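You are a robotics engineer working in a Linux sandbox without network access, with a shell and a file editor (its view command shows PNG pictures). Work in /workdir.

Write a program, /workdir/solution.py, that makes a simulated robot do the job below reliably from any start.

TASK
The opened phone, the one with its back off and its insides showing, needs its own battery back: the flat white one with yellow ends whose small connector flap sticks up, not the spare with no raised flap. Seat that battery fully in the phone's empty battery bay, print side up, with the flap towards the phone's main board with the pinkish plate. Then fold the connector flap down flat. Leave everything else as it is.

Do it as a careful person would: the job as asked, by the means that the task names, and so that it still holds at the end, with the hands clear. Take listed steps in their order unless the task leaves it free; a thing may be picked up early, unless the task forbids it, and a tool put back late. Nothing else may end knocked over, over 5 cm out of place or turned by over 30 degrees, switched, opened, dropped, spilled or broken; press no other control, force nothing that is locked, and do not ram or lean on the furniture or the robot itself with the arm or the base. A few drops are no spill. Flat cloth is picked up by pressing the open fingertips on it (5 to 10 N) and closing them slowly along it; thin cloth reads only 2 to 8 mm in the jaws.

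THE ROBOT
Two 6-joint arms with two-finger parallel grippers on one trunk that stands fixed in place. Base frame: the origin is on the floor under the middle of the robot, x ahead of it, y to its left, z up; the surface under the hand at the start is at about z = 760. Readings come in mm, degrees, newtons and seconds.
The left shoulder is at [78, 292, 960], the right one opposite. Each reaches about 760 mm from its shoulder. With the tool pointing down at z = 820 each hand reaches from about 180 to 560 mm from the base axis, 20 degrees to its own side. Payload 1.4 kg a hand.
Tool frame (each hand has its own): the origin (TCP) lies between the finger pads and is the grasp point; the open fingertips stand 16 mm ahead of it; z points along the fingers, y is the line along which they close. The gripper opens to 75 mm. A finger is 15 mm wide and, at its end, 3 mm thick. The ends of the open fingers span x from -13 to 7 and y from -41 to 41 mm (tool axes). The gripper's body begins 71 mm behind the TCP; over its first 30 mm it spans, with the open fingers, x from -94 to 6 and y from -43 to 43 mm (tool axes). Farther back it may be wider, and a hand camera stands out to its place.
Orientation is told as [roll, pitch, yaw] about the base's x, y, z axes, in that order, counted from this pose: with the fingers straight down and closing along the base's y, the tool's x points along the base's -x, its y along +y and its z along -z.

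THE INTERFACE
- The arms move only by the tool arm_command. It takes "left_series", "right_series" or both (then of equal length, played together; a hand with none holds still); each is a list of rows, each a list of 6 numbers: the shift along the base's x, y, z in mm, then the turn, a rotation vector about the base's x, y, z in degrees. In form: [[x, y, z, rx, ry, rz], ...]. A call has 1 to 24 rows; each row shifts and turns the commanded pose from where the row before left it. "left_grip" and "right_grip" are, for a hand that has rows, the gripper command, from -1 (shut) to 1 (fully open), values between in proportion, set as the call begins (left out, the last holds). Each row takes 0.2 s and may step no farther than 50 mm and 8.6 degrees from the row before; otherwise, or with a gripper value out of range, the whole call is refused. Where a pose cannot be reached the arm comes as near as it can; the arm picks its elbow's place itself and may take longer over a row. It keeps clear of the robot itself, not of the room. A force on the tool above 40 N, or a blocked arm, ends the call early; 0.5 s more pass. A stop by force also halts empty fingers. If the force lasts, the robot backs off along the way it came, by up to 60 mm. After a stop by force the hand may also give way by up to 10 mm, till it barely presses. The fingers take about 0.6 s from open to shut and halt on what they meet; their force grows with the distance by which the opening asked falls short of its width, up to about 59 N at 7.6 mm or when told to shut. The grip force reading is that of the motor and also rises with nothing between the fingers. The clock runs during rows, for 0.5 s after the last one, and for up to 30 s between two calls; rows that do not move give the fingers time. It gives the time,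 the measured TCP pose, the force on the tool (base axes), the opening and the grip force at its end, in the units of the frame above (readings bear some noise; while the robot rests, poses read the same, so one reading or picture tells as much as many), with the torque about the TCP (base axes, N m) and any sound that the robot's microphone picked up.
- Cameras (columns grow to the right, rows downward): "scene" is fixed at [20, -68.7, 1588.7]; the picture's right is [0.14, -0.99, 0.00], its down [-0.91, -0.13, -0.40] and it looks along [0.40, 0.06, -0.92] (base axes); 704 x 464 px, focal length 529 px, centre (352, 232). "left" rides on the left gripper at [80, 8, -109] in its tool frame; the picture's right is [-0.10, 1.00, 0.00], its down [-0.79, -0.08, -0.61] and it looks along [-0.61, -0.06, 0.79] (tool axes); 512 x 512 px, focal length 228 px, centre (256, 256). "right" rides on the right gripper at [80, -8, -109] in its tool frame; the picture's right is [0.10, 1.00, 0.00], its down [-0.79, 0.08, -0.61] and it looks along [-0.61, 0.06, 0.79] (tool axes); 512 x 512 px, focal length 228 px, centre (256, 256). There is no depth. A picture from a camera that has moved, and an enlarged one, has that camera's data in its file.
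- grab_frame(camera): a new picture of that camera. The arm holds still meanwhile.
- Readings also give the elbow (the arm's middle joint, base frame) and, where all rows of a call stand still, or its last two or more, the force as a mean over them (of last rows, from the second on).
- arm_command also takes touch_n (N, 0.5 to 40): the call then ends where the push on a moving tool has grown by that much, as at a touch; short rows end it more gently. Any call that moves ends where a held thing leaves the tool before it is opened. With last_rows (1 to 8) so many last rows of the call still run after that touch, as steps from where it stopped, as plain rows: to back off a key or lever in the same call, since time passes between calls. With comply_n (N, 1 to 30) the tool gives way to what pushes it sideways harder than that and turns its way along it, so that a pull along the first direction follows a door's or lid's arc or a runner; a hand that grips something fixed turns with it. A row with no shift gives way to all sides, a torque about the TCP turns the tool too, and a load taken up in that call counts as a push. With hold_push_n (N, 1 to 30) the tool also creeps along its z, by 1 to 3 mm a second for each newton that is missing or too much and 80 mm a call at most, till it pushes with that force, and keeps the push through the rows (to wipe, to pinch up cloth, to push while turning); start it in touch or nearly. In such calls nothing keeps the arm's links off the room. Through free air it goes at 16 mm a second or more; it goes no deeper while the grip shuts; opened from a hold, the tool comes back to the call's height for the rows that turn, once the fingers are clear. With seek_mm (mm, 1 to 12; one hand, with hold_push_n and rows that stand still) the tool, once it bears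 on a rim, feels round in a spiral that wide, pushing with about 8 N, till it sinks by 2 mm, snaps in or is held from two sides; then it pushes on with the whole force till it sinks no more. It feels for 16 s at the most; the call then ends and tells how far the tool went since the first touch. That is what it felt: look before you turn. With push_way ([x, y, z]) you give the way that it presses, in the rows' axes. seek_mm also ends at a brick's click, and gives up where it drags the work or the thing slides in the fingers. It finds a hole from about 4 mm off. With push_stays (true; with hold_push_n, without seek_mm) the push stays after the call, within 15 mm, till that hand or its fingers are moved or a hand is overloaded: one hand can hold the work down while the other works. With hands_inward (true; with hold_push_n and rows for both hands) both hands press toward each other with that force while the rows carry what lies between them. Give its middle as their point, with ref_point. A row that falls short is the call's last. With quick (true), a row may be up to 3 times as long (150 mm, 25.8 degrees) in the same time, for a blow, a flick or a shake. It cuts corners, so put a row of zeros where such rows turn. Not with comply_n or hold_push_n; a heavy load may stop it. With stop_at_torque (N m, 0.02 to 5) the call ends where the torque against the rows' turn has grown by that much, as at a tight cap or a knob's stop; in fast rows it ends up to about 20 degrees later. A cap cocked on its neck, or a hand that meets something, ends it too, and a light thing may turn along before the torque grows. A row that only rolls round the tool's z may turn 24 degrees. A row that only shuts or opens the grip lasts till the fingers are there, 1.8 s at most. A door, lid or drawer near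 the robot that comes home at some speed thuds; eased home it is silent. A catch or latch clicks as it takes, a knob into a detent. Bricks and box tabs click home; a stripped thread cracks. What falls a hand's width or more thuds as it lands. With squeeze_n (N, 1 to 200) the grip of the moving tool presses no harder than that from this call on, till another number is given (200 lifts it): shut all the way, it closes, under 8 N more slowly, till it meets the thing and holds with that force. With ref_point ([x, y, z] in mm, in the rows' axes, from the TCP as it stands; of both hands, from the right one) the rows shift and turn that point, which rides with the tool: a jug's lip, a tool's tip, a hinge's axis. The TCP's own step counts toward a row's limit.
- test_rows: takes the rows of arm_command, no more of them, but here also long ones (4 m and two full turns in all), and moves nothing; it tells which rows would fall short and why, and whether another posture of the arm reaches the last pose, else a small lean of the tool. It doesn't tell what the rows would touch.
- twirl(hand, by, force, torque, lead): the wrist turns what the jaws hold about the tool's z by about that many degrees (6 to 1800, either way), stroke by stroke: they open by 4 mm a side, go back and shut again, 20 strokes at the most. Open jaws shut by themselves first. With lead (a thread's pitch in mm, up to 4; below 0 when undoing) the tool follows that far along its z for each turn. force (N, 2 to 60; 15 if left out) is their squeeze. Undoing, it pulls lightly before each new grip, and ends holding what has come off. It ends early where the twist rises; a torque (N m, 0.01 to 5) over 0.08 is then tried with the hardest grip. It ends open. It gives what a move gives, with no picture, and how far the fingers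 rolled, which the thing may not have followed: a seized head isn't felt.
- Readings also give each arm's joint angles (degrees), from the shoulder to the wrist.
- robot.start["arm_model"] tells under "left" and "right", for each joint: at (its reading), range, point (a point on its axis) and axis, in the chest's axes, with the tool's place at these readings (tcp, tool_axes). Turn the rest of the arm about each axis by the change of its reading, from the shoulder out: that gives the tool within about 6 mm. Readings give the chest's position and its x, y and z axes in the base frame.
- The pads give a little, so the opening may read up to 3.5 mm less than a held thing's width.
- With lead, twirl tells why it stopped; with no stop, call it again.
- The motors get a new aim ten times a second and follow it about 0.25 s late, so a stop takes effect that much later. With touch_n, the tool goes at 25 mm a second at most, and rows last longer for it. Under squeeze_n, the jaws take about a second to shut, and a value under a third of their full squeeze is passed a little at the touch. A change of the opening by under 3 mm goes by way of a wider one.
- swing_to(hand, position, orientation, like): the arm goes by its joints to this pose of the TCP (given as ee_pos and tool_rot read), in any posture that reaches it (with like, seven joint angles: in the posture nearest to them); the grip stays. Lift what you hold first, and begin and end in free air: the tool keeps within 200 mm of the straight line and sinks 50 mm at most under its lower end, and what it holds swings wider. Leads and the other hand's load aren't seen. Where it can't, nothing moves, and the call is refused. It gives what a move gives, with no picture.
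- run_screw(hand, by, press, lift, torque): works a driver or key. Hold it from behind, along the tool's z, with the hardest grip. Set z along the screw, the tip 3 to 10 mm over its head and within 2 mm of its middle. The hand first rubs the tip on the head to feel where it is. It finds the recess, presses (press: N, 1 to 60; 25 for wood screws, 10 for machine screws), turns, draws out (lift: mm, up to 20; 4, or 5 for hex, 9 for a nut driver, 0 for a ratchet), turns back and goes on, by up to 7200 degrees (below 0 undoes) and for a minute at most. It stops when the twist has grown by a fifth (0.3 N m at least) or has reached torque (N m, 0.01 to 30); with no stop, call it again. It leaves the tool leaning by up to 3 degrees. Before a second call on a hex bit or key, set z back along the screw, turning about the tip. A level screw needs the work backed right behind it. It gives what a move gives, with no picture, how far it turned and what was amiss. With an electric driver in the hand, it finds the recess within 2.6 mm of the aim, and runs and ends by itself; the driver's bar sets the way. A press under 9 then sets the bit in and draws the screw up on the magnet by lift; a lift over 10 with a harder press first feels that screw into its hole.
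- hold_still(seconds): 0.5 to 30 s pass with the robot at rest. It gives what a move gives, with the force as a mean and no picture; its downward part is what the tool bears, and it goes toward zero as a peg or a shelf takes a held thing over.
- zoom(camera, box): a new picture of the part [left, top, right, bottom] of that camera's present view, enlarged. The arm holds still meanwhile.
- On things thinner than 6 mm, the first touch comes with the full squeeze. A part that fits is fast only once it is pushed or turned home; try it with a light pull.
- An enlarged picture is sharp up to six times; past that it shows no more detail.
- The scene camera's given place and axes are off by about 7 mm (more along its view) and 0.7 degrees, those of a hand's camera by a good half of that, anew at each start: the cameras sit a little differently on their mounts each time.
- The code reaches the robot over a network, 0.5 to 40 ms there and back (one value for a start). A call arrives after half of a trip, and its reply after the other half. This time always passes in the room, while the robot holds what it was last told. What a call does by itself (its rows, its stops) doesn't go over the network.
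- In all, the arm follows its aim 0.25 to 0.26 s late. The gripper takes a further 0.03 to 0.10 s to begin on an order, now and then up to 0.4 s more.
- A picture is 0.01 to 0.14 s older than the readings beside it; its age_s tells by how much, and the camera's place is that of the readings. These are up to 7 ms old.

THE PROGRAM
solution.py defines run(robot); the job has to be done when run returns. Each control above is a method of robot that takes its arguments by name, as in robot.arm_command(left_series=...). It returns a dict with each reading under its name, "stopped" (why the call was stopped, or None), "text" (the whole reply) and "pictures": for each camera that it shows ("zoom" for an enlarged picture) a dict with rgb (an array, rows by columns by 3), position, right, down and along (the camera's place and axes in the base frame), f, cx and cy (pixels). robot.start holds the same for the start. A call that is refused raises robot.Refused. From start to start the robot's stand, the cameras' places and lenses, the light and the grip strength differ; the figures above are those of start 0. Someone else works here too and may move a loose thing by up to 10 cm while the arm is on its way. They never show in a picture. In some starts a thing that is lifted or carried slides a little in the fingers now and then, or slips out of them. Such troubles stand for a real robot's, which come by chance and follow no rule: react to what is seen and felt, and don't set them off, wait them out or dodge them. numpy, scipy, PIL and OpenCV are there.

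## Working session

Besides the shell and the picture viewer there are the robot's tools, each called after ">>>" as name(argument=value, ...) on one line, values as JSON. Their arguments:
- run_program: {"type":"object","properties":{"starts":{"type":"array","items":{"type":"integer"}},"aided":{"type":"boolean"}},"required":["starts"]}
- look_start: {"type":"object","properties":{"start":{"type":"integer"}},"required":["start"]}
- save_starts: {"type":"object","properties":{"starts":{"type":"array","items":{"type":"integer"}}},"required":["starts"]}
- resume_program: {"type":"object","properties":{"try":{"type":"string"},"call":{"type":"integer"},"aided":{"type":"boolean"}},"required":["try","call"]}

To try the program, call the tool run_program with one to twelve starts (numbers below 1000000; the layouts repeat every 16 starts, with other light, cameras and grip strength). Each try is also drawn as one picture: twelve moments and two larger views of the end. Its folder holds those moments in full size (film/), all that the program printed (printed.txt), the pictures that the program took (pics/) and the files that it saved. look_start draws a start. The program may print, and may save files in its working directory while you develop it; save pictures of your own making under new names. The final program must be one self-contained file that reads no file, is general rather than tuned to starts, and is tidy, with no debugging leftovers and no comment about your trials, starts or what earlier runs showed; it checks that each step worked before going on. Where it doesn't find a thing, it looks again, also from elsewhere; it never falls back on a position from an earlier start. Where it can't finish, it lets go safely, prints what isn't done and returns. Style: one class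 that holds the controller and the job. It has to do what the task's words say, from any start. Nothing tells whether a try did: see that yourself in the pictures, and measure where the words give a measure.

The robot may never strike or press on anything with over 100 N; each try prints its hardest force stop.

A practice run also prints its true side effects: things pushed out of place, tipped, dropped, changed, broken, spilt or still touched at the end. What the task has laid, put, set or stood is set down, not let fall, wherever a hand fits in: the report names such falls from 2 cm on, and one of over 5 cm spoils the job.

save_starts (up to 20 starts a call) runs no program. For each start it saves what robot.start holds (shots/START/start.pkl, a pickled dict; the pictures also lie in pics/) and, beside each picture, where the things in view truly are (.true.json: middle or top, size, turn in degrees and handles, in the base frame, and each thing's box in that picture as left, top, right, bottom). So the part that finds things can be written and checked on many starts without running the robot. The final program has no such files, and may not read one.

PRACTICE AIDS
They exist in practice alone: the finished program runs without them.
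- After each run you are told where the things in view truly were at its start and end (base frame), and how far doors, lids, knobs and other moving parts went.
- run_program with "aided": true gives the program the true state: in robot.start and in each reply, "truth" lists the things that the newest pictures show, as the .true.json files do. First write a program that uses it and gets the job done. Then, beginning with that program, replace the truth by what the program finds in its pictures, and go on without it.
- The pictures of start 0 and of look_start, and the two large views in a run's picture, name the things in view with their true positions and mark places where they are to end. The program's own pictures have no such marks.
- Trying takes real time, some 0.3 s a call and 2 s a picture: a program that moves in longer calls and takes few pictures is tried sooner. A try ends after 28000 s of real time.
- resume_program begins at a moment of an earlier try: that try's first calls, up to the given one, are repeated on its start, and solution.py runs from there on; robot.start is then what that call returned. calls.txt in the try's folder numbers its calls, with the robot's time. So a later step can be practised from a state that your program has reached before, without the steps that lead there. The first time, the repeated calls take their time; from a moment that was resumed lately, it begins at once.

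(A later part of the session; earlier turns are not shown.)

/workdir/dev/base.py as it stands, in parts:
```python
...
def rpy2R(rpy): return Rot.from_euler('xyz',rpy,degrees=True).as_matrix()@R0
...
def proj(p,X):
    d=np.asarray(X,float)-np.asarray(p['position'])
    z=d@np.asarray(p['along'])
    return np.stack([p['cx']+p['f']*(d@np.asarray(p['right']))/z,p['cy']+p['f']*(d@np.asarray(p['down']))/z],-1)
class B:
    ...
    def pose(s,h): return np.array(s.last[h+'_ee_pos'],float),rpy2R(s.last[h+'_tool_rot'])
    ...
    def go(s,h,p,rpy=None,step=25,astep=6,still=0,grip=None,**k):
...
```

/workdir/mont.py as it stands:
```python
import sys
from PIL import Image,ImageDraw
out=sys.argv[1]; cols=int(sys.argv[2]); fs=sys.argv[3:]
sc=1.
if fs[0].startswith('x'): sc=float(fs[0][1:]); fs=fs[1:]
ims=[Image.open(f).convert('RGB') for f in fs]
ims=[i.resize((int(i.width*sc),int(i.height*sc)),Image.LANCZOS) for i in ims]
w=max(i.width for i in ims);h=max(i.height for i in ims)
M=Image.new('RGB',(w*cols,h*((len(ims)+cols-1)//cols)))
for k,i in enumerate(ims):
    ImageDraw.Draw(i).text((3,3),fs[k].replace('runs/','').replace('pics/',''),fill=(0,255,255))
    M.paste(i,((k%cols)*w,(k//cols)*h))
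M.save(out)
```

View /workdir/pics/a.png

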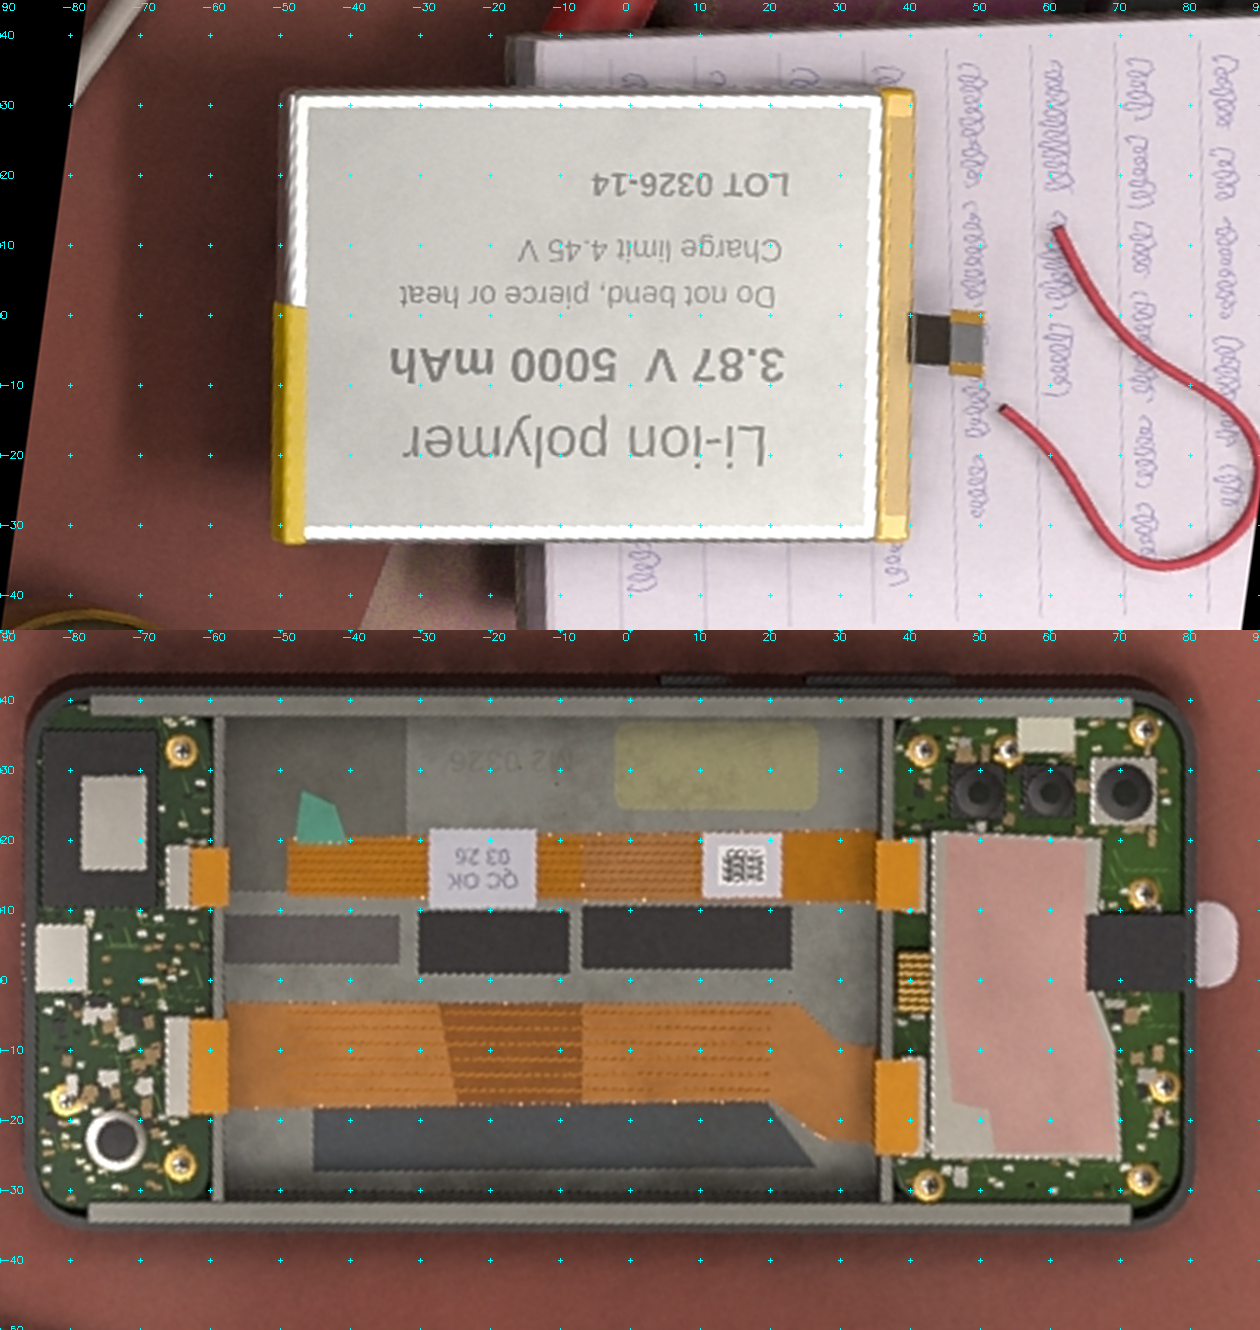

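```bash
cd /workdir; cat >> dev/base.py <<'E'
    def cam(s,h):
        p0=s.r.start['pictures'][h]; t0=np.array(s.r.start[h+'_ee_pos']); A=rpy2R(s.r.start[h+'_tool_rot'])
        t,R=s.pose(h); D=R@A.T
        return dict(p0,position=t+D@(np.array(p0['position'])-t0),**{k:D@np.array(p0[k]) for k in('right','down','along')})
    def z(s,h,X,half):
        u,v=proj(s.cam(h),X); u=int(np.clip(u,half,512-half)); v=int(np.clip(v,half,512-half))
        return s.r.zoom(camera=h,box=[u-half,v-half,u+half,v+half])
    def to(s,h,p,rpy,**k):
        s.cmd[h]=s.pose(h); return s.go(h,p,rpy,**k)
    def step(s,h,row,n=1,still=0,**k):
        s.last=s.r.arm_command(**{h+'_series':[list(map(float,row))]*n+[[0.]*6]*still},**k); l=s.last
        print('step',row,n,l['clock'],l[h+'_ee_pos'],l[h+'_tool_rot'],'F',l[h+'_ft_force'],l[h+'_ft_torque'],l[h+'_joint angles'],l[h+'_finger_gap'],l[h+'_finger_force'],l['stopped'])
E
cat > dev/e2.py <<'E'
def run(robot):
    b=B(robot); h='right'
    bat=np.array([445,-38,784.]); ph=np.array([300,-13,770.])
    b.go('left',[300,280,990],[0,0,0])
    b.go(h,[300,-100,960],[0,0,0])
    for p,r in [([310,30,850],[0,0,79]),([300,-20,810],[0,0,79]),([315,60,810],[0,0,79]),([300,-13,810],[0,25,79]),([300,-13,820],[22,10,79]),([300,-13,820],[-22,10,79]),([300,-13,815],[0,0,130]),([300,-13,815],[0,0,160]),([300,-13,815],[0,0,35]),([300,-13,815],[0,0,-11]),([300,-13,815],[0,0,-55])]:
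        b.to(h,p,r,still=1)
        b.z(h,ph,170); b.z(h,ph+[8,42,0],90); b.z(h,ph-[8,42,0],100)
    b.to(h,[330,-13,860],[0,0,15])
    for p,r in [([445,-38,860],[0,0,15]),([445,-38,820],[0,0,15]),([400,-50,820],[0,-15,15]),([500,-23,825],[0,0,15]),([445,-38,835],[-20,0,15]),([445,-38,825],[0,0,60]),([445,-38,825],[0,0,105]),([445,-38,825],[0,0,145])]:
        b.to(h,p,r,still=1)
        b.z(h,bat,110); b.z(h,[490,-26,786],43)
    b.to(h,[330,-13,850],[0,0,60])
    b.to(h,[330,60,830],[0,0,30])
    for g in (1,.7,.3,-.2,-.6,-1):
        b.step(h,[0]*6,4,right_grip=g)
        robot.zoom(camera=h,box=[166,200,346,380])
    robot.zoom(camera=h,box=[213,210,299,296])
    b.to(h,[330,-13,870],[0,0,0])
    b.to('left',[330,110,900],[0,-45,-90],still=1)
    robot.grab_frame(camera='left'); b.z('left',[330,-13,875],50)
    b.to(h,[330,-13,870],[0,0,45],grip=0); b.z('left',[330,-13,875],50)
    b.to(h,[330,-23,870],[0,0,-45],grip=0); b.z('left',[330,-23,875],50)
E
cat dev/base.py dev/e2.py > solution.py
```

```text
(no output)
```

>>> run_program(starts=[0])

```text
start 0: the program ran to its end; ended at 73 s after 94 calls; force stops 0; side effects: none; picture: runs/004_start0/film.png
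truly, at the start (base frame, mm): opened phone middle [300.0, -13.0, 766.0], turned -101.0 degrees; battery connector middle [493.0, -25.0, 788.0], turned to 40.0 degrees (shut 0.0, open 70.0); dark blue phone middle [453.0, -192.0, 903.0], turned -120.0 degrees; multimeter hold button middle [321.0, -258.0, 799.0], slid to -0.0 (shut 0.0, open 2.0); phone stand middle [456.0, -194.0, 835.0], turned -120.0 degrees; multimeter dial middle [291.0, -275.0, 801.0], turned to 0.0 degrees (shut 0.0, open 225.0); black test probe middle [334.0, -229.0, 769.0], turned 179.0 degrees; screen glue tube middle [338.0, -175.0, 771.0], turned -171.0 degrees; red test probe middle [354.0, -208.0, 766.0], turned -160.0 degrees; multimeter light button middle [318.0, -297.0, 799.0], slid to -0.0 (shut 0.0, open 2.0); brass nozzle middle [378.0, -218.0, 766.0], turned -134.0 degrees; solder reel middle [375.0, 233.0, 778.0], turned -90.0 degrees; glue tube cap middle [273.0, -186.0, 772.0], turned -171.0 degrees; multimeter middle [297.0, -276.0, 787.0], turned -95.0 degrees; yellow jumper wire spool middle [405.0, -242.0, 769.0], turned -90.0 degrees; sleeved phone display middle [464.0, 207.0, 782.0], turned -147.0 degrees
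truly, at the end (base frame, mm): opened phone middle [300.0, -13.0, 766.0], turned -101.0 degrees; battery connector middle [496.0, -25.0, 788.0], turned to 40.0 degrees (shut 0.0, open 70.0); red rubber work mat middle [339.0, -15.0, 761.0], turned -90.0 degrees; screen film middle [301.0, -8.0, 762.0], turned -101.0 degrees; opened phone power button middle [265.0, 6.0, 766.0], slid to -0.0 (shut 0.0, open 1.0); opened phone volume button middle [270.0, 31.0, 766.0], slid to -0.0 (shut 0.0, open 1.0); looped white cable middle [383.0, -106.0, 770.0]; white phone battery middle [449.0, -34.0, 781.0], turned -165.0 degrees; flux tin middle [399.0, -116.0, 768.0], turned -90.0 degrees; red hook probe middle [447.0, 31.0, 768.0], turned -100.0 degrees; red needle pick middle [435.0, -123.0, 765.0], turned -147.0 degrees; solder reel middle [375.0, 233.0, 778.0], turned -90.0 degrees; screen glue tube middle [338.0, -175.0, 771.0], turned -171.0 degrees; glue tube cap middle [273.0, -186.0, 772.0], turned -171.0 degrees; graphite strip middle [478.0, 50.0, 761.0], turned -71.0 degrees; red tape liner middle [465.0, 84.0, 762.0], turned -160.0 degrees
truly, parts that move: battery connector turns from 0 (shut) to 70 (open) degrees: 40 at the start, 40 to 40 on the way, 40 at the end; multimeter hold button slides from 0 (shut) to 2 (open) mm: -0 at the start, -0 to -0 on the way, -0 at the end; multimeter dial turns from 0 (shut) to 225 (open) degrees: 0 at the start, 0 to 0 on the way, 0 at the end; multimeter light button slides from 0 (shut) to 2 (open) mm: -0 at the start, -0 to -0 on the way, -0 at the end; opened phone volume button slides from 0 (shut) to 1 (open) mm: -0 at the start, -0 to -0 on the way, -0 at the end; opened phone power button slides from 0 (shut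) to 1 (open) mm: -0 at the start, -0 to -0 on the way, -0 at the end
8. 825.] [  0.   0. 105.] pos [442.6, -40.0, 822.8] [0.8, 0.2, 105.4] F [3.8, 3.5, -0.5] [-0.01, 0.0, 0.0] gap 75.1 0.0 J [39.1, 54.5, 0.0, 60.7, 65.6, 89.8, -66.3] None
 t 46.7 cmd [445. -38. 825.] [  0.   0. 145.] pos [445.7, -36.2, 825.3] [0.1, -0.7, 144.8] F [4.1, 4.4, -0.4] [0.0, 0.0, -0.02] gap 75.1 0.0 J [39.3, 47.2, 0.0, 73.5, 59.6, 89.3, -105.5] None
 t 50.3 cmd [330. -13. 850.] [ 0.  0. 60.] pos [331.3, -14.6, 850.8] [-0.6, 0.5, 60.5] F [1.0, 0.9, -0.2] [0.0, 0.02, 0.05] gap 75.1 0.0 J [48.1, 41.5, 0.0, 77.7, 61.2, 90.7, -12.3] None
 t 52.0 cmd [330.  60. 830.] [ 0.  0. 30.] pos [330.2, 60.2, 837.4] [-0.2, -0.9, 30.0] F [-6.3, -8.9, 0.0] [0.05, -0.05, 0.05] gap 75.1 0.1 J [51.3, 55.5, 0.0, 55.4, 68.4, 90.5, 21.3] None
step [0, 0, 0, 0, 0, 0] 4 53.3 [330.1, 60.6, 837.6] [-0.1, -0.9, 30.0] F [-3.6, -5.2, 0.6] [0.01, 0.01, 0.03] [51.3, 55.5, 0.0, 55.4, 68.3, 90.4, 21.3] 75.1 0.2 None
step [0, 0, 0, 0, 0, 0] 4 55.1 [330.1, 60.7, 837.6] [-0.1, -0.9, 30.1] F [-3.9, -4.9, 0.1] [0.04, -0.01, 0.04] [51.3, 55.5, 0.0, 55.4, 68.3, 90.4, 21.2] 64.1 0.0 None
step [0, 0, 0, 0, 0, 0] 4 56.6 [330.1, 60.7, 837.5] [-0.1, -0.9, 30.1] F [-3.3, -4.4, -0.4] [0.04, -0.02, 0.02] [51.3, 55.5, 0.0, 55.4, 68.3, 90.4, 21.2] 49.0 0.0 None
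step [0, 0, 0, 0, 0, 0] 4 58.1 [330.0, 60.7, 837.4] [-0.1, -0.9, 30.1] F [-2.7, -4.4, -0.1] [0.04, 0.0, -0.01] [51.3, 55.5, 0.0, 55.3, 68.3, 90.4, 21.2] 29.9 0.0 None
step [0, 0, 0, 0, 0, 0] 4 59.7 [330.0, 60.7, 837.4] [-0.1, -0.9, 30.1] F [-3.1, -4.8, 0.0] [0.04, -0.02, -0.02] [51.3, 55.5, 0.0, 55.3, 68.3, 90.4, 21.2] 15.1 0.1 None
step [0, 0, 0, 0, 0, 0] 4 61.2 [330.0, 60.8, 837.4] [-0.1, -0.9, 30.1] F [-3.6, -3.9, -0.7] [0.04, -0.05, 0.03] [51.3, 55.5, 0.0, 55.3, 68.3, 90.4, 21.2] 0.0 45.4 None
 t 63.0 cmd [330. -13. 870.] [0. 0. 0.] pos [328.4, -11.8, 862.1] [-0.8, 0.8, 0.2] F [4.9, 4.6, -0.6] [-0.03, 0.01, 0.03] gap 0.0 45.6 J [42.7, 38.9, 0.0, 79.5, 62.7, 90.0, 42.5] None
 t 67.1 cmd [330. 110. 900.] [ -0. -45. -90.] pos [328.9, 111.9, 902.8] [-0.2, -44.4, -89.8] F [-1.1, 0.8, 0.6] [0.08, 0.06, 0.06] gap 75.1 0.0 J [21.0, 2.8, 0.0, 124.7, 33.3, 49.2, -61.7] None
 t 69.2 cmd [330. -13. 870.] [ 0.  0. 45.] pos [331.4, -14.3, 875.5] [0.5, -0.5, 44.1] F [-1.9, -2.9, -0.2] [0.01, -0.01, -0.03] gap 38.0 0.1 J [46.1, 39.6, 0.0, 75.0, 64.9, 89.5, 1.9] None
 t 72.8 cmd [330. -23. 870.] [  0.   0. -45.] pos [328.0, -21.0, 865.2] [-0.7, 0.3, -43.9] F [4.5, 4.1, -0.8] [0.0, 0.05, 0.06] gap 38.0 0.0 J [39.6, 30.4, 0.0, 92.3, 57.9, 89.7, 83.5] None
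```

```bash
cd /workdir; R=runs/004_start0; head -22 $R/printed.txt | cut -c1-150; ls $R/pics | grep png | tr '\n' ' '; F=$(ls $R/pics/*.png | tail -11); python3 mont.py pics/a.png 4 x0.75 $F
```

```text
 t 1.8 cmd [300. 280. 990.] [0. 0. 0.] pos [303.3, 279.1, 988.7] [0.6, -0.2, 0.1] F [3.6, -0.7, 1.9] [0.06, -0.06, 0.04] gap 75.1 0.0 J [4.5, 3.3, 0.0
 t 3.3 cmd [ 300. -100.  960.] [0. 0. 0.] pos [300.2, -101.5, 961.0] [0.2, 0.0, 0.2] F [-5.4, -4.5, -2.7] [0.0, -0.08, -0.01] gap 75.1 0.1 J [34.9, 16
 t 6.8 cmd [310.  30. 850.] [ 0.  0. 79.] pos [309.2, 28.9, 853.6] [-0.2, -0.1, 78.3] F [-2.6, -3.3, 1.4] [-0.04, 0.06, -0.03] gap 75.1 0.0 J [55.3, 4
 t 8.2 cmd [300. -20. 810.] [ 0.  0. 79.] pos [298.9, -16.7, 802.3] [0.2, 0.8, 79.3] F [3.2, 4.7, -0.6] [-0.03, 0.02, -0.06] gap 75.1 0.0 J [53.0, 40.
 t 9.9 cmd [315.  60. 810.] [ 0.  0. 79.] pos [318.2, 58.8, 815.7] [-0.5, -1.1, 79.2] F [-6.3, -9.0, 0.3] [0.03, -0.02, 0.01] gap 75.1 0.2 J [56.5, 53
 t 11.7 cmd [300. -13. 810.] [ 0. 25. 79.] pos [300.1, -9.3, 810.4] [0.3, 24.3, 79.1] F [0.4, 0.8, 0.5] [0.03, 0.02, -0.01] gap 75.1 0.0 J [56.6, 65.0
 t 13.4 cmd [300. -13. 820.] [22. 10. 79.] pos [298.0, -16.2, 812.9] [21.9, 11.9, 79.5] F [4.9, 5.6, -1.2] [-0.06, 0.0, -0.02] gap 75.1 0.1 J [47.9, 6
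 t 15.8 cmd [300. -13. 820.] [-22.  10.  79.] pos [299.5, -13.6, 820.5] [-20.9, 9.9, 79.6] F [2.6, 4.2, -1.7] [-0.02, 0.06, 0.01] gap 75.1 0.1 J [62.1
 t 18.4 cmd [300. -13. 815.] [  0.   0. 130.] pos [299.9, -13.3, 814.7] [-0.1, -0.1, 129.4] F [-0.4, 1.5, -2.4] [-0.01, 0.0, -0.02] gap 75.1 0.0 J [56
 t 20.4 cmd [300. -13. 815.] [  0.   0. 160.] pos [299.5, -11.4, 816.4] [-0.1, -0.4, 160.2] F [3.0, 3.5, -1.0] [-0.03, 0.02, -0.05] gap 75.1 0.1 J [56
 t 25.3 cmd [300. -13. 815.] [ 0.  0. 35.] pos [300.6, -12.8, 819.2] [-0.3, -0.4, 35.5] F [-2.5, -2.6, 0.1] [0.04, 0.0, 0.02] gap 75.1 0.1 J [48.7, 39
 t 27.7 cmd [300. -13. 815.] [  0.   0. -11.] pos [299.3, -14.3, 809.8] [-1.1, 0.4, -10.7] F [2.4, 3.6, -1.0] [-0.03, 0.04, 0.02] gap 75.1 0.0 J [44.6
 t 30.1 cmd [300. -13. 815.] [  0.   0. -55.] pos [300.1, -12.8, 816.3] [0.0, -0.1, -55.5] F [3.6, 2.2, -1.4] [-0.05, 0.03, 0.0] gap 75.1 0.1 J [43.5,
 t 33.0 cmd [330. -13. 860.] [ 0.  0. 15.] pos [332.1, -12.8, 864.2] [0.9, -0.3, 14.3] F [-5.4, -5.5, -1.2] [0.02, -0.04, -0.02] gap 75.1 0.1 J [43.2,
 t 34.7 cmd [445. -38. 860.] [ 0.  0. 15.] pos [442.3, -35.7, 860.1] [0.0, 0.3, 15.4] F [-10.8, -6.7, -2.2] [0.05, 0.0, -0.01] gap 75.1 0.1 J [33.0, 6
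 t 35.9 cmd [445. -38. 820.] [ 0.  0. 15.] pos [443.9, -38.4, 813.2] [-0.3, 1.0, 15.3] F [5.9, 4.1, 0.0] [0.03, 0.07, 0.0] gap 75.1 0.1 J [32.6, 64.9,
 t 37.2 cmd [400. -50. 820.] [ -0. -15.  15.] pos [402.7, -52.2, 821.5] [0.2, -15.0, 15.1] F [4.7, 4.1, -2.0] [-0.02, 0.05, -0.01] gap 75.1 0.0 J [35.
 t 38.8 cmd [500. -23. 825.] [ 0.  0. 15.] pos [480.5, -25.7, 838.4] [0.4, -6.3, 14.5] F [-7.6, -4.2, -0.5] [0.03, -0.02, -0.06] gap 75.1 0.0 J [32.1,
 t 39.9 cmd [445. -38. 835.] [-20.   0.  15.] pos [484.8, -20.6, 824.9] [-4.8, -8.2, 14.8] F [-6.4, -4.2, -1.2] [0.5, -0.65, 0.02] gap 75.1 0.1 J [34.
 t 42.2 cmd [445. -38. 825.] [ 0.  0. 60.] pos [424.3, -51.7, 822.4] [-2.6, 6.0, 60.0] F [8.9, 6.9, -0.2] [-0.02, 0.06, -0.01] gap 75.1 0.2 J [38.1, 6
 t 44.6 cmd [445. -38. 825.] [  0.   0. 105.] pos [442.6, -40.0, 822.8] [0.8, 0.2, 105.4] F [3.8, 3.5, -0.5] [-0.01, 0.0, 0.0] gap 75.1 0.0 J [39.1, 5
 t 46.7 cmd [445. -38. 825.] [  0.   0. 145.] pos [445.7, -36.2, 825.3] [0.1, -0.7, 144.8] F [4.1, 4.4, -0.4] [0.0, 0.0, -0.02] gap 75.1 0.0 J [39.3, 
000_left.png 000_right.png 000_scene.png 005_zoom.png 006_zoom.png 007_zoom.png 009_zoom.png 010_zoom.png 011_zoom.png 013_zoom.png 014_zoom.png 015_zoom.png 017_zoom.png 018_zoom.png 019_zoom.png 022_zoom.png 023_zoom.png 024_zoom.png 026_zoom.png 027_zoom.png 028_zoom.png 030_zoom.png 031_zoom.png 032_zoom.png 035_zoom.png 036_zoom.png 037_zoom.png 040_zoom.png 041_zoom.png 042_zoom.png 044_zoom.png 045_zoom.png 046_zoom.png 048_zoom.png 049_zoom.png 050_zoom.png 054_zoom.png 055_zoom.png 057_zoom.png 058_zoom.png 060_zoom.png 061_zoom.png 064_zoom.png 065_zoom.png 067_zoom.png 068_zoom.png 070_zoom.png 071_zoom.png 074_zoom.png 075_zoom.png 077_zoom.png 078_zoom.png 083_zoom.png 085_zoom.png 088_zoom.png 090_zoom.png 092_zoom.png 094_zoom.png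 095_zoom.png 099_left.png 100_zoom.png 103_zoom.png 105_zoom.png 
```

View /workdir/pics/a.png

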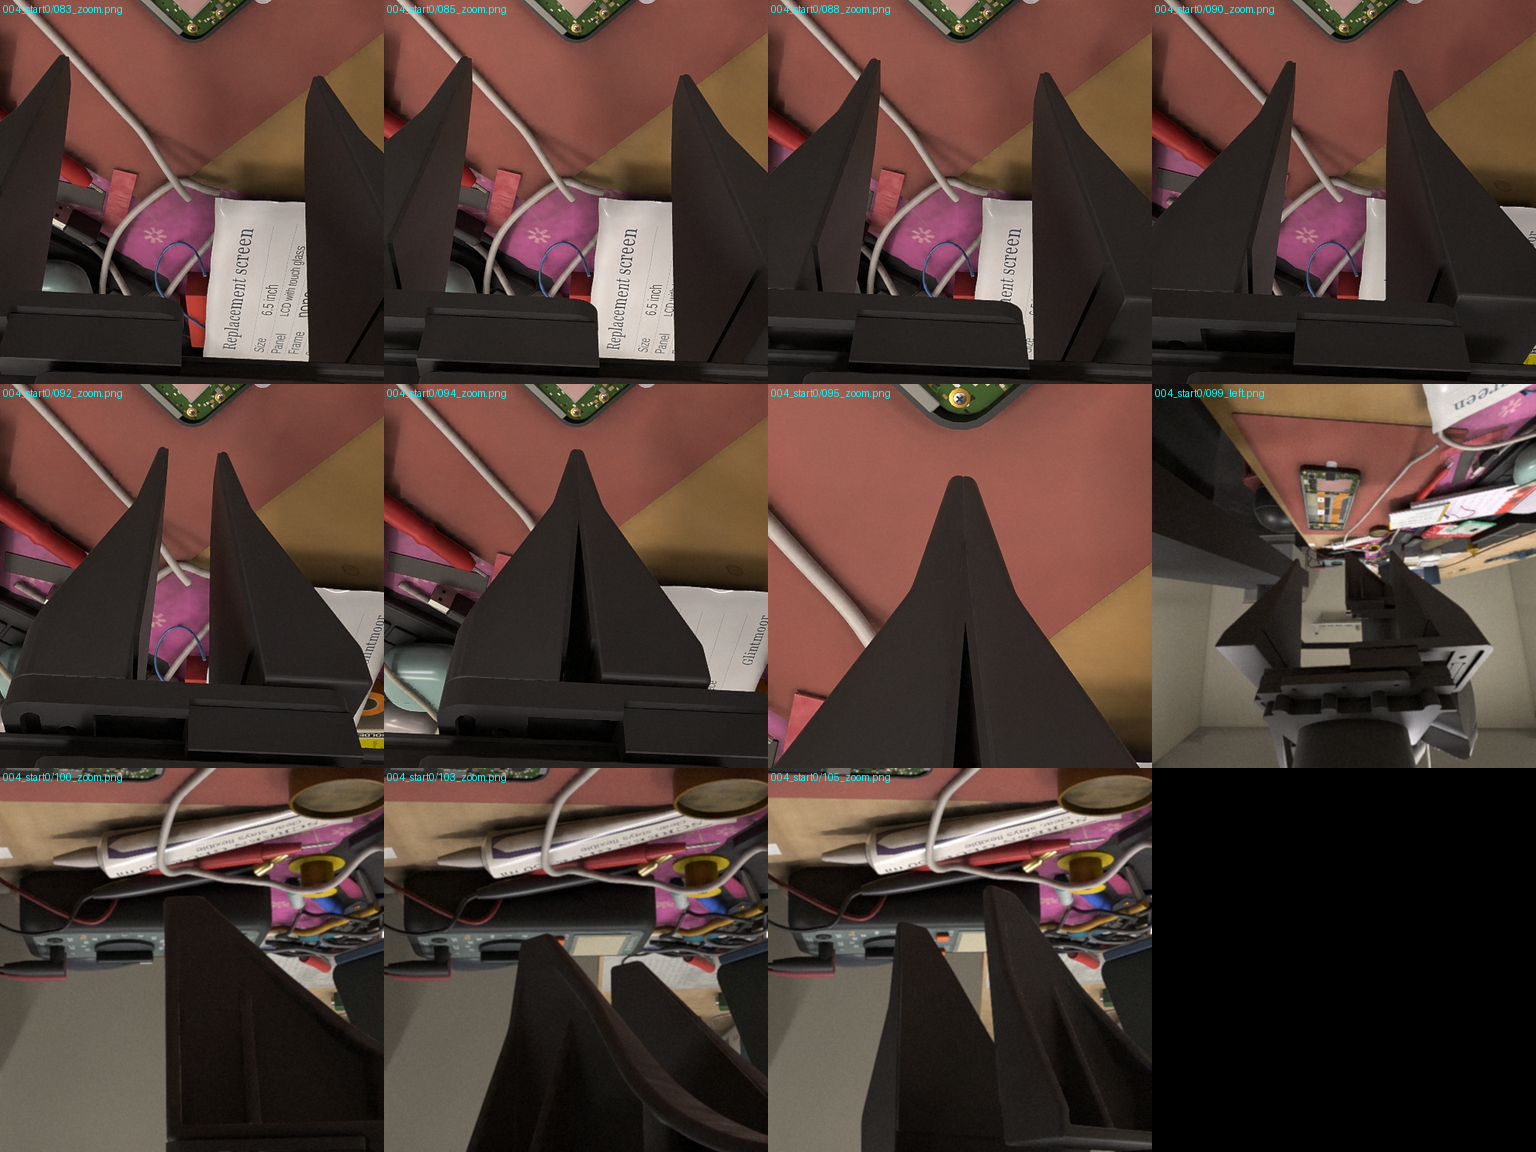

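```bash
cd /workdir; cat > dev/kin.py <<'E'
class Kin:
    def __init__(s,start,h):
        m=start['arm_model'][h]; C=np.array(start['chest axes']).T; c=np.array(start['chest position'])
        s.use=[i for i,(a,b) in enumerate(m['range']) if b>a]
        s.at=np.array(m['at'])[s.use]; s.rng=np.array(m['range'])[s.use]
        s.pt=np.array(m['point'])[s.use]@C.T+c; s.ax=np.array(m['axis'])[s.use]@C.T
        s.ax/=np.linalg.norm(s.ax,axis=1)[:,None]
        s.tcp=C@m['tcp']+c; s.R=Rot.from_matrix(C@np.array(m['tool_axes']).T).as_matrix()
    def fk(s,q):
        R=np.eye(3); t=np.zeros(3); P=[];A=[]
        for p,a,d in zip(s.pt,s.ax,np.radians(q-s.at)):
            P.append(R@p+t); A.append(R@a)
            r=cv2.Rodrigues(a*d)[0]; t=t+R@(p-r@p); R=R@r
        x=R@s.tcp+t; A=np.array(A)
        return x,R@s.R,np.vstack([np.radians(np.cross(A,x-np.array(P))).T,A.T])
    def ik(s,p,R,q):
        q=np.array(q,float)
        for i in range(60):
            x,Q,J=s.fk(q); e=np.r_[p-x,Rot.from_matrix(R@Q.T).as_rotvec(degrees=True)]
            if np.abs(e).max()<1e-3: break
            d=np.linalg.solve(J.T@J+1e-3*np.eye(6),J.T@e); q=np.clip(q+d*min(1,15/np.abs(d).max()),*s.rng.T)
        return q,np.abs(e).max()
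E
cat > dev/e3.py <<'E'
def run(robot):
    b=B(robot); h='right'; K=Kin(robot.start,h)
    b.go('left',[300,280,990],[0,0,0])
    b.go(h,[300,-100,960],[0,0,0])
    b.go(h,[348,27,830],[0,-20,79],still=2)
    q=np.array(b.last[h+'_joint angles'])[K.use]
    qc,_=K.ik(*b.cmd[h],q)
    np.set_printoptions(precision=2,suppress=True,linewidth=200)
    def gq(qn,n=1):
        p0,Ra=b.cmd[h]; p,Rb,_=K.fk(qn)
        rv=Rot.from_matrix(Rb@Ra.T).as_rotvec(degrees=True)
        b.last=robot.arm_command(right_series=[list(map(float,np.r_[p-p0,rv]/n))]*n); b.cmd[h]=(p,Rb)
        qm,_=K.ik(*b.pose(h),qn)
        print('Q',qn-qc,qm-qc,'rd',np.array(b.last[h+'_joint angles'])[K.use]-qm,b.pose(h)[0]-p,b.last[h+'_ft_force'])
    for a in list(np.arange(0,2.01,.25))+list(np.arange(1.8,-1.01,-.2))+[-1,-1,-1]+list(np.arange(-.8,1.01,.2))+[1,1,-2,2,-2,2]:
        gq(qc+a*np.array([1,-1,1,1,1,1]))
E
cat dev/base.py dev/kin.py dev/e3.py > solution.py
```

```text
(no output)
```

>>> run_program(starts=[2])

```text
start 2: the program ran to its end; ended at 39 s after 46 calls; force stops 0; side effects: none; picture: runs/005_start2/film.png
truly, at the start (base frame, mm): opened phone middle [350.0, 37.0, 766.0], turned -101.0 degrees; battery connector middle [543.0, 25.0, 788.0], turned to 40.0 degrees (shut 0.0, open 70.0); dark blue phone middle [503.0, -142.0, 903.0], turned -120.0 degrees; multimeter hold button middle [371.0, -208.0, 799.0], slid to -0.0 (shut 0.0, open 2.0); multimeter dial middle [341.0, -225.0, 801.0], turned to 0.0 degrees (shut 0.0, open 225.0); multimeter light button middle [368.0, -247.0, 799.0], slid to -0.0 (shut 0.0, open 2.0); black test probe middle [384.0, -179.0, 769.0], turned 179.0 degrees; glue tube cap middle [323.0, -136.0, 772.0],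 turned -171.0 degrees; screen glue tube middle [388.0, -125.0, 771.0], turned -171.0 degrees; red test probe middle [404.0, -158.0, 766.0], turned -160.0 degrees; multimeter middle [347.0, -226.0, 787.0], turned -95.0 degrees; brass nozzle middle [428.0, -168.0, 766.0], turned -134.0 degrees; phone stand middle [506.0, -144.0, 835.0], turned -120.0 degrees; black test lead middle [263.0, -212.0, 787.0]; opened phone volume button middle [320.0, 81.0, 766.0], slid to -0.0 (shut 0.0, open 1.0); yellow jumper wire spool middle [455.0, -192.0, 769.0], turned -90.0 degrees
truly, at the end (base frame, mm): opened phone middle [350.0, 37.0, 766.0], turned -101.0 degrees; battery connector middle [543.0, 25.0, 788.0], turned to 40.0 degrees (shut 0.0, open 70.0); screen film middle [351.0, 42.0, 762.0], turned -101.0 degrees; red rubber work mat middle [389.0, 35.0, 761.0], turned -90.0 degrees; opened phone volume button middle [320.0, 81.0, 766.0], slid to -0.0 (shut 0.0, open 1.0); looped white cable middle [433.0, -56.0, 770.0]; flux tin middle [449.0, -66.0, 768.0], turned -90.0 degrees; screen glue tube middle [388.0, -125.0, 771.0], turned -171.0 degrees; white phone battery middle [497.0, 15.0, 781.0], turned -164.0 degrees; red needle pick middle [485.0, -73.0, 765.0], turned -147.0 degrees; red hook probe middle [497.0, 81.0, 768.0], turned -100.0 degrees; red test probe middle [404.0, -158.0, 766.0], turned -160.0 degrees; black test probe middle [384.0, -179.0, 769.0], turned 179.0 degrees; green opening pick middle [520.0, -38.0, 761.0], turned -55.0 degrees; brass nozzle middle [428.0, -168.0, 766.0], turned -134.0 degrees; small black battery middle [509.0, -103.0, 768.0], turned -106.0 degrees
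truly, parts that move: battery connector turns from 0 (shut) to 70 (open) degrees: 40 at the start, 40 to 40 on the way, 40 at the end; multimeter hold button slides from 0 (shut) to 2 (open) mm: -0 at the start, -0 to -0 on the way, -0 at the end; multimeter dial turns from 0 (shut) to 225 (open) degrees: 0 at the start, 0 to 0 on the way, 0 at the end; multimeter light button slides from 0 (shut) to 2 (open) mm: -0 at the start, -0 to -0 on the way, -0 at the end; opened phone volume button slides from 0 (shut) to 1 (open) mm: -0 at the start, -0 to -0 on the way, -0 at the end
] [-3.0, -1.9, 0.4]
Q [-1.  1. -1. -1. -1. -1.] [-0.75  0.4  -0.86 -0.61 -0.58 -0.79] rd [-0.   -0.12  0.15 -0.1   0.05 -0.03] [-1.44 -0.33  3.46] [-2.4, -2.5, 1.1]
Q [-0.8  0.8 -0.8 -0.8 -0.8 -0.8] [-0.6   0.35 -0.81 -0.62 -0.56 -0.73] rd [ 0.04  0.02 -0.   -0.08  0.04  0.02] [-0.48  0.85  3.2 ] [-1.5, -3.1, 1.7]
Q [-0.6  0.6 -0.6 -0.6 -0.6 -0.6] [-0.52  0.34 -0.85 -0.57 -0.57 -0.76] rd [-0.03 -0.07  0.13 -0.13  0.05  0.05] [1.07 1.75 3.02] [0.5, 0.9, 0.7]
Q [-0.4  0.4 -0.4 -0.4 -0.4 -0.4] [-0.46  0.41 -0.41 -0.5  -0.54 -0.24] rd [ 0.   -0.14  0.2  -0.1   0.02  0.03] [0.22 0.35 0.05] [-3.1, -3.2, 0.1]
Q [-0.2  0.2 -0.2 -0.2 -0.2 -0.2] [-0.28  0.36 -0.27 -0.16 -0.27 -0.25] rd [ 0.02 -0.08  0.06  0.05  0.04 -0.06] [ 0.26 -0.33 -0.82] [-1.1, -1.0, -1.1]
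Q [0. 0. 0. 0. 0. 0.] [-0.24  0.34 -0.29 -0.13 -0.26 -0.21] rd [-0.02 -0.06  0.08  0.02 -0.07 -0.  ] [ 2.   0.4 -1. ] [2.4, 1.6, -0.1]
Q [ 0.2 -0.2  0.2  0.2  0.2  0.2] [-0.    0.25  0.35 -0.1  -0.26  0.  ] rd [ 0.04  0.03  0.03 -0.01  0.03 -0.01] [-0.17 -0.66 -3.68] [2.4, 2.2, -2.0]
Q [ 0.4 -0.4  0.4  0.4  0.4  0.4] [ 0.05  0.34  0.26  0.61 -0.07 -0.07] rd [-0.   -0.07  0.12 -0.01 -0.06  0.06] [ 0.16 -2.21 -4.76] [2.2, 0.8, -1.1]
Q [ 0.6 -0.6  0.6  0.6  0.6  0.6] [0.43 0.16 0.52 0.54 0.5  0.48] rd [ 0.02  0.01  0.07  0.05 -0.03  0.11] [ 0.18 -1.45 -5.04] [4.7, 2.6, -1.9]
Q [ 0.8 -0.8  0.8  0.8  0.8  0.8] [ 0.47 -0.11  0.84  0.54  0.43  0.51] rd [ 0.07 -0.02  0.05  0.05  0.04  0.08] [ 0.8  -1.48 -4.93] [3.5, 3.6, -0.7]
Q [ 1. -1.  1.  1.  1.  1.] [ 0.76 -0.34  1.1   0.63  0.84  0.49] rd [ 0.08 -0.08  0.09 -0.04  0.04  0.1 ] [ 1.01 -1.29 -4.92] [3.1, 3.2, -0.9]
Q [ 1. -1.  1.  1.  1.  1.] [ 0.78 -0.35  1.12  0.62  0.84  0.5 ] rd [ 0.07 -0.07  0.07 -0.03  0.03  0.09] [ 0.91 -1.29 -4.92] [3.8, 2.9, -0.7]
Q [ 1. -1.  1.  1.  1.  1.] [ 0.78 -0.35  1.12  0.62  0.84  0.5 ] rd [ 0.07 -0.07  0.07 -0.03  0.03  0.09] [ 0.91 -1.29 -4.92] [3.6, 3.3, -1.3]
Q [-2.  2. -2. -2. -2. -2.] [-1.94  1.53 -1.97 -1.47 -1.56 -1.9 ] rd [-0.02 -0.06  0.16 -0.14  0.04 -0.01] [-0.41 -1.48  2.88] [-7.3, -5.3, 0.6]
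Q [ 2. -2.  2.  2.  2.  2.] [ 1.71 -1.66  2.38  1.64  1.98  1.72] rd [ 0.03 -0.07  0.01  0.05 -0.01 -0.03] [ 0.77 -2.52 -3.88] [5.7, 5.9, 0.3]
Q [-2.  2. -2. -2. -2. -2.] [-2.33  1.12 -2.01 -1.23 -1.99 -2.21] rd [-0.02 -0.04 -0.01  0.03  0.06  0.  ] [ 1.29 -2.68  6.08] [-4.0, -5.0, 0.4]
Q [ 2. -2.  2.  2.  2.  2.] [ 1.48 -1.19  1.76  2.09  1.42  1.54] rd [ 0.07 -0.03  0.02 -0.    0.05  0.04] [ 1.47 -2.02 -4.58] [3.1, 4.0, -1.6]
```

```bash
cd /workdir; grep '^Q' runs/005_start2/printed.txt | sed -E 's/^Q \[ *([-0-9.]+)[^]]*\]/\1/; s/rd \[[^]]*\]//' | head -28
```

```text
0. [-0.26 -0.69  0.48  0.52  0.27  0.18]  [-0.5 -4.4  2.4] [-3.3, -3.6, -0.4]
0.25 [-0.07 -0.64  0.41  0.55  0.27  0.16]  [ 1.01 -2.62  1.93] [2.3, -0.1, 0.5]
0.5 [ 0.13 -0.67  0.64  0.47  0.26  0.24]  [ 1.52 -1.63  0.65] [-5.7, -5.1, -0.4]
0.75 [ 0.66 -0.8   0.85  0.46  0.73  0.43]  [1.22 0.08 0.07] [4.4, 4.0, 0.1]
1. [ 0.78 -0.69  1.1   1.18  0.67  0.94]  [-0.79 -1.99 -2.72] [-0.3, -1.2, -1.9]
1.25 [ 1.24 -0.76  1.26  1.04  1.16  1.1 ]  [-0.21 -0.15 -3.4 ] [2.5, 2.9, -1.5]
1.5 [ 1.41 -0.91  1.71  1.34  1.13  1.27]  [-1.44 -1.19 -4.99] [-0.4, -0.9, -1.3]
1.75 [ 1.8  -1.01  1.69  1.48  1.71  1.92]  [-0.58  0.19 -4.79] [4.2, 3.2, -1.1]
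2. [ 2.01 -1.34  2.13  2.08  1.89  1.94]  [-1.93 -1.72 -5.18] [2.7, 1.9, -1.8]
1.8 [ 1.94 -1.27  1.96  2.17  1.9   1.96]  [-3.11 -2.35 -4.59] [-0.2, -1.2, -1.6]
1.6 [ 1.78 -1.35  1.91  1.9   1.78  1.96]  [-3.3  -2.28 -3.29] [-1.8, -1.4, -1.0]
1.4 [ 1.71 -1.31  1.64  1.79  1.8   1.94]  [-3.39 -1.7  -1.9 ] [-1.0, -0.6, -0.5]
1.2 [ 1.38 -1.33  1.58  1.49  1.62  1.4 ]  [-2.39 -2.4  -1.01] [-1.2, -0.7, -0.5]
1. [ 1.28 -1.3   1.18  1.54  1.6   1.25]  [-2.19 -1.79  0.98] [-3.0, -2.0, -1.0]
0.8 [ 1.15 -1.21  1.01  1.4   1.59  1.26]  [-2.5  -1.88  1.57] [-2.4, -2.4, 0.6]
0.6 [ 0.74 -1.25  1.08  0.76  0.81  0.79]  [-1.92 -1.25  2.36] [-2.8, -2.4, 1.1]
0.4 [ 0.68 -0.71  0.5   0.92  0.81  0.61]  [-2.24 -0.91  1.44] [-4.2, -3.8, 0.9]
0.2 [ 0.41 -0.7   0.56  0.23  0.67  0.65]  [-1.27 -0.66  1.92] [-5.3, -6.1, 0.5]
0. [ 0.48 -0.43  0.26  0.33  0.74  0.71]  [-3.  -0.4  1.6] [-4.7, -4.9, 1.3]
-0.2 [ 0.31  0.01 -0.39  0.26  0.4   0.31]  [-2.24  1.17  1.88] [-0.4, 0.8, -0.5]
-0.4 [-0.01  0.1  -0.48  0.13  0.24  0.13]  [-1.98  0.05  2.15] [-3.4, -2.7, 0.1]
-0.6 [-0.27  0.18 -0.73  0.16 -0.14 -0.28]  [-2.13 -0.25  3.12] [-1.5, -0.6, 1.0]
-0.8 [-0.54  0.4  -0.88  0.07 -0.3  -0.34]  [-2.28 -1.25  2.7 ] [-3.8, -2.8, -0.2]
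-1. [-0.74  0.38 -0.84 -0.62 -0.58 -0.78]  [-1.54 -0.33  3.46] [-2.9, -0.9, 0.2]
-1. [-0.75  0.4  -0.86 -0.61 -0.58 -0.79]  [-1.44 -0.33  3.46] [-2.9, -2.5, 0.1]
-1. [-0.75  0.4  -0.86 -0.61 -0.58 -0.79]  [-1.44 -0.33  3.46] [-3.0, -1.9, 0.4]
-1. [-0.75  0.4  -0.86 -0.61 -0.58 -0.79]  [-1.44 -0.33  3.46] [-2.4, -2.5, 1.1]
-0.8 [-0.6   0.35 -0.81 -0.62 -0.56 -0.73]  [-0.48  0.85  3.2 ] [-1.5, -3.1, 1.7]
```

```bash
cd /workdir; R=runs/004_start0/pics; python3 mont.py pics/a.png 3 $R/057_zoom.png $R/060_zoom.png $R/074_zoom.png $R/077_zoom.png $R/075_zoom.png $R/078_zoom.png;  python3 mont.py pics/b.png 3 $R/010_zoom.png $R/011_zoom.png $R/018_zoom.png $R/019_zoom.png $R/036_zoom.png $R/037_zoom.png
```

```text
(no output)
```

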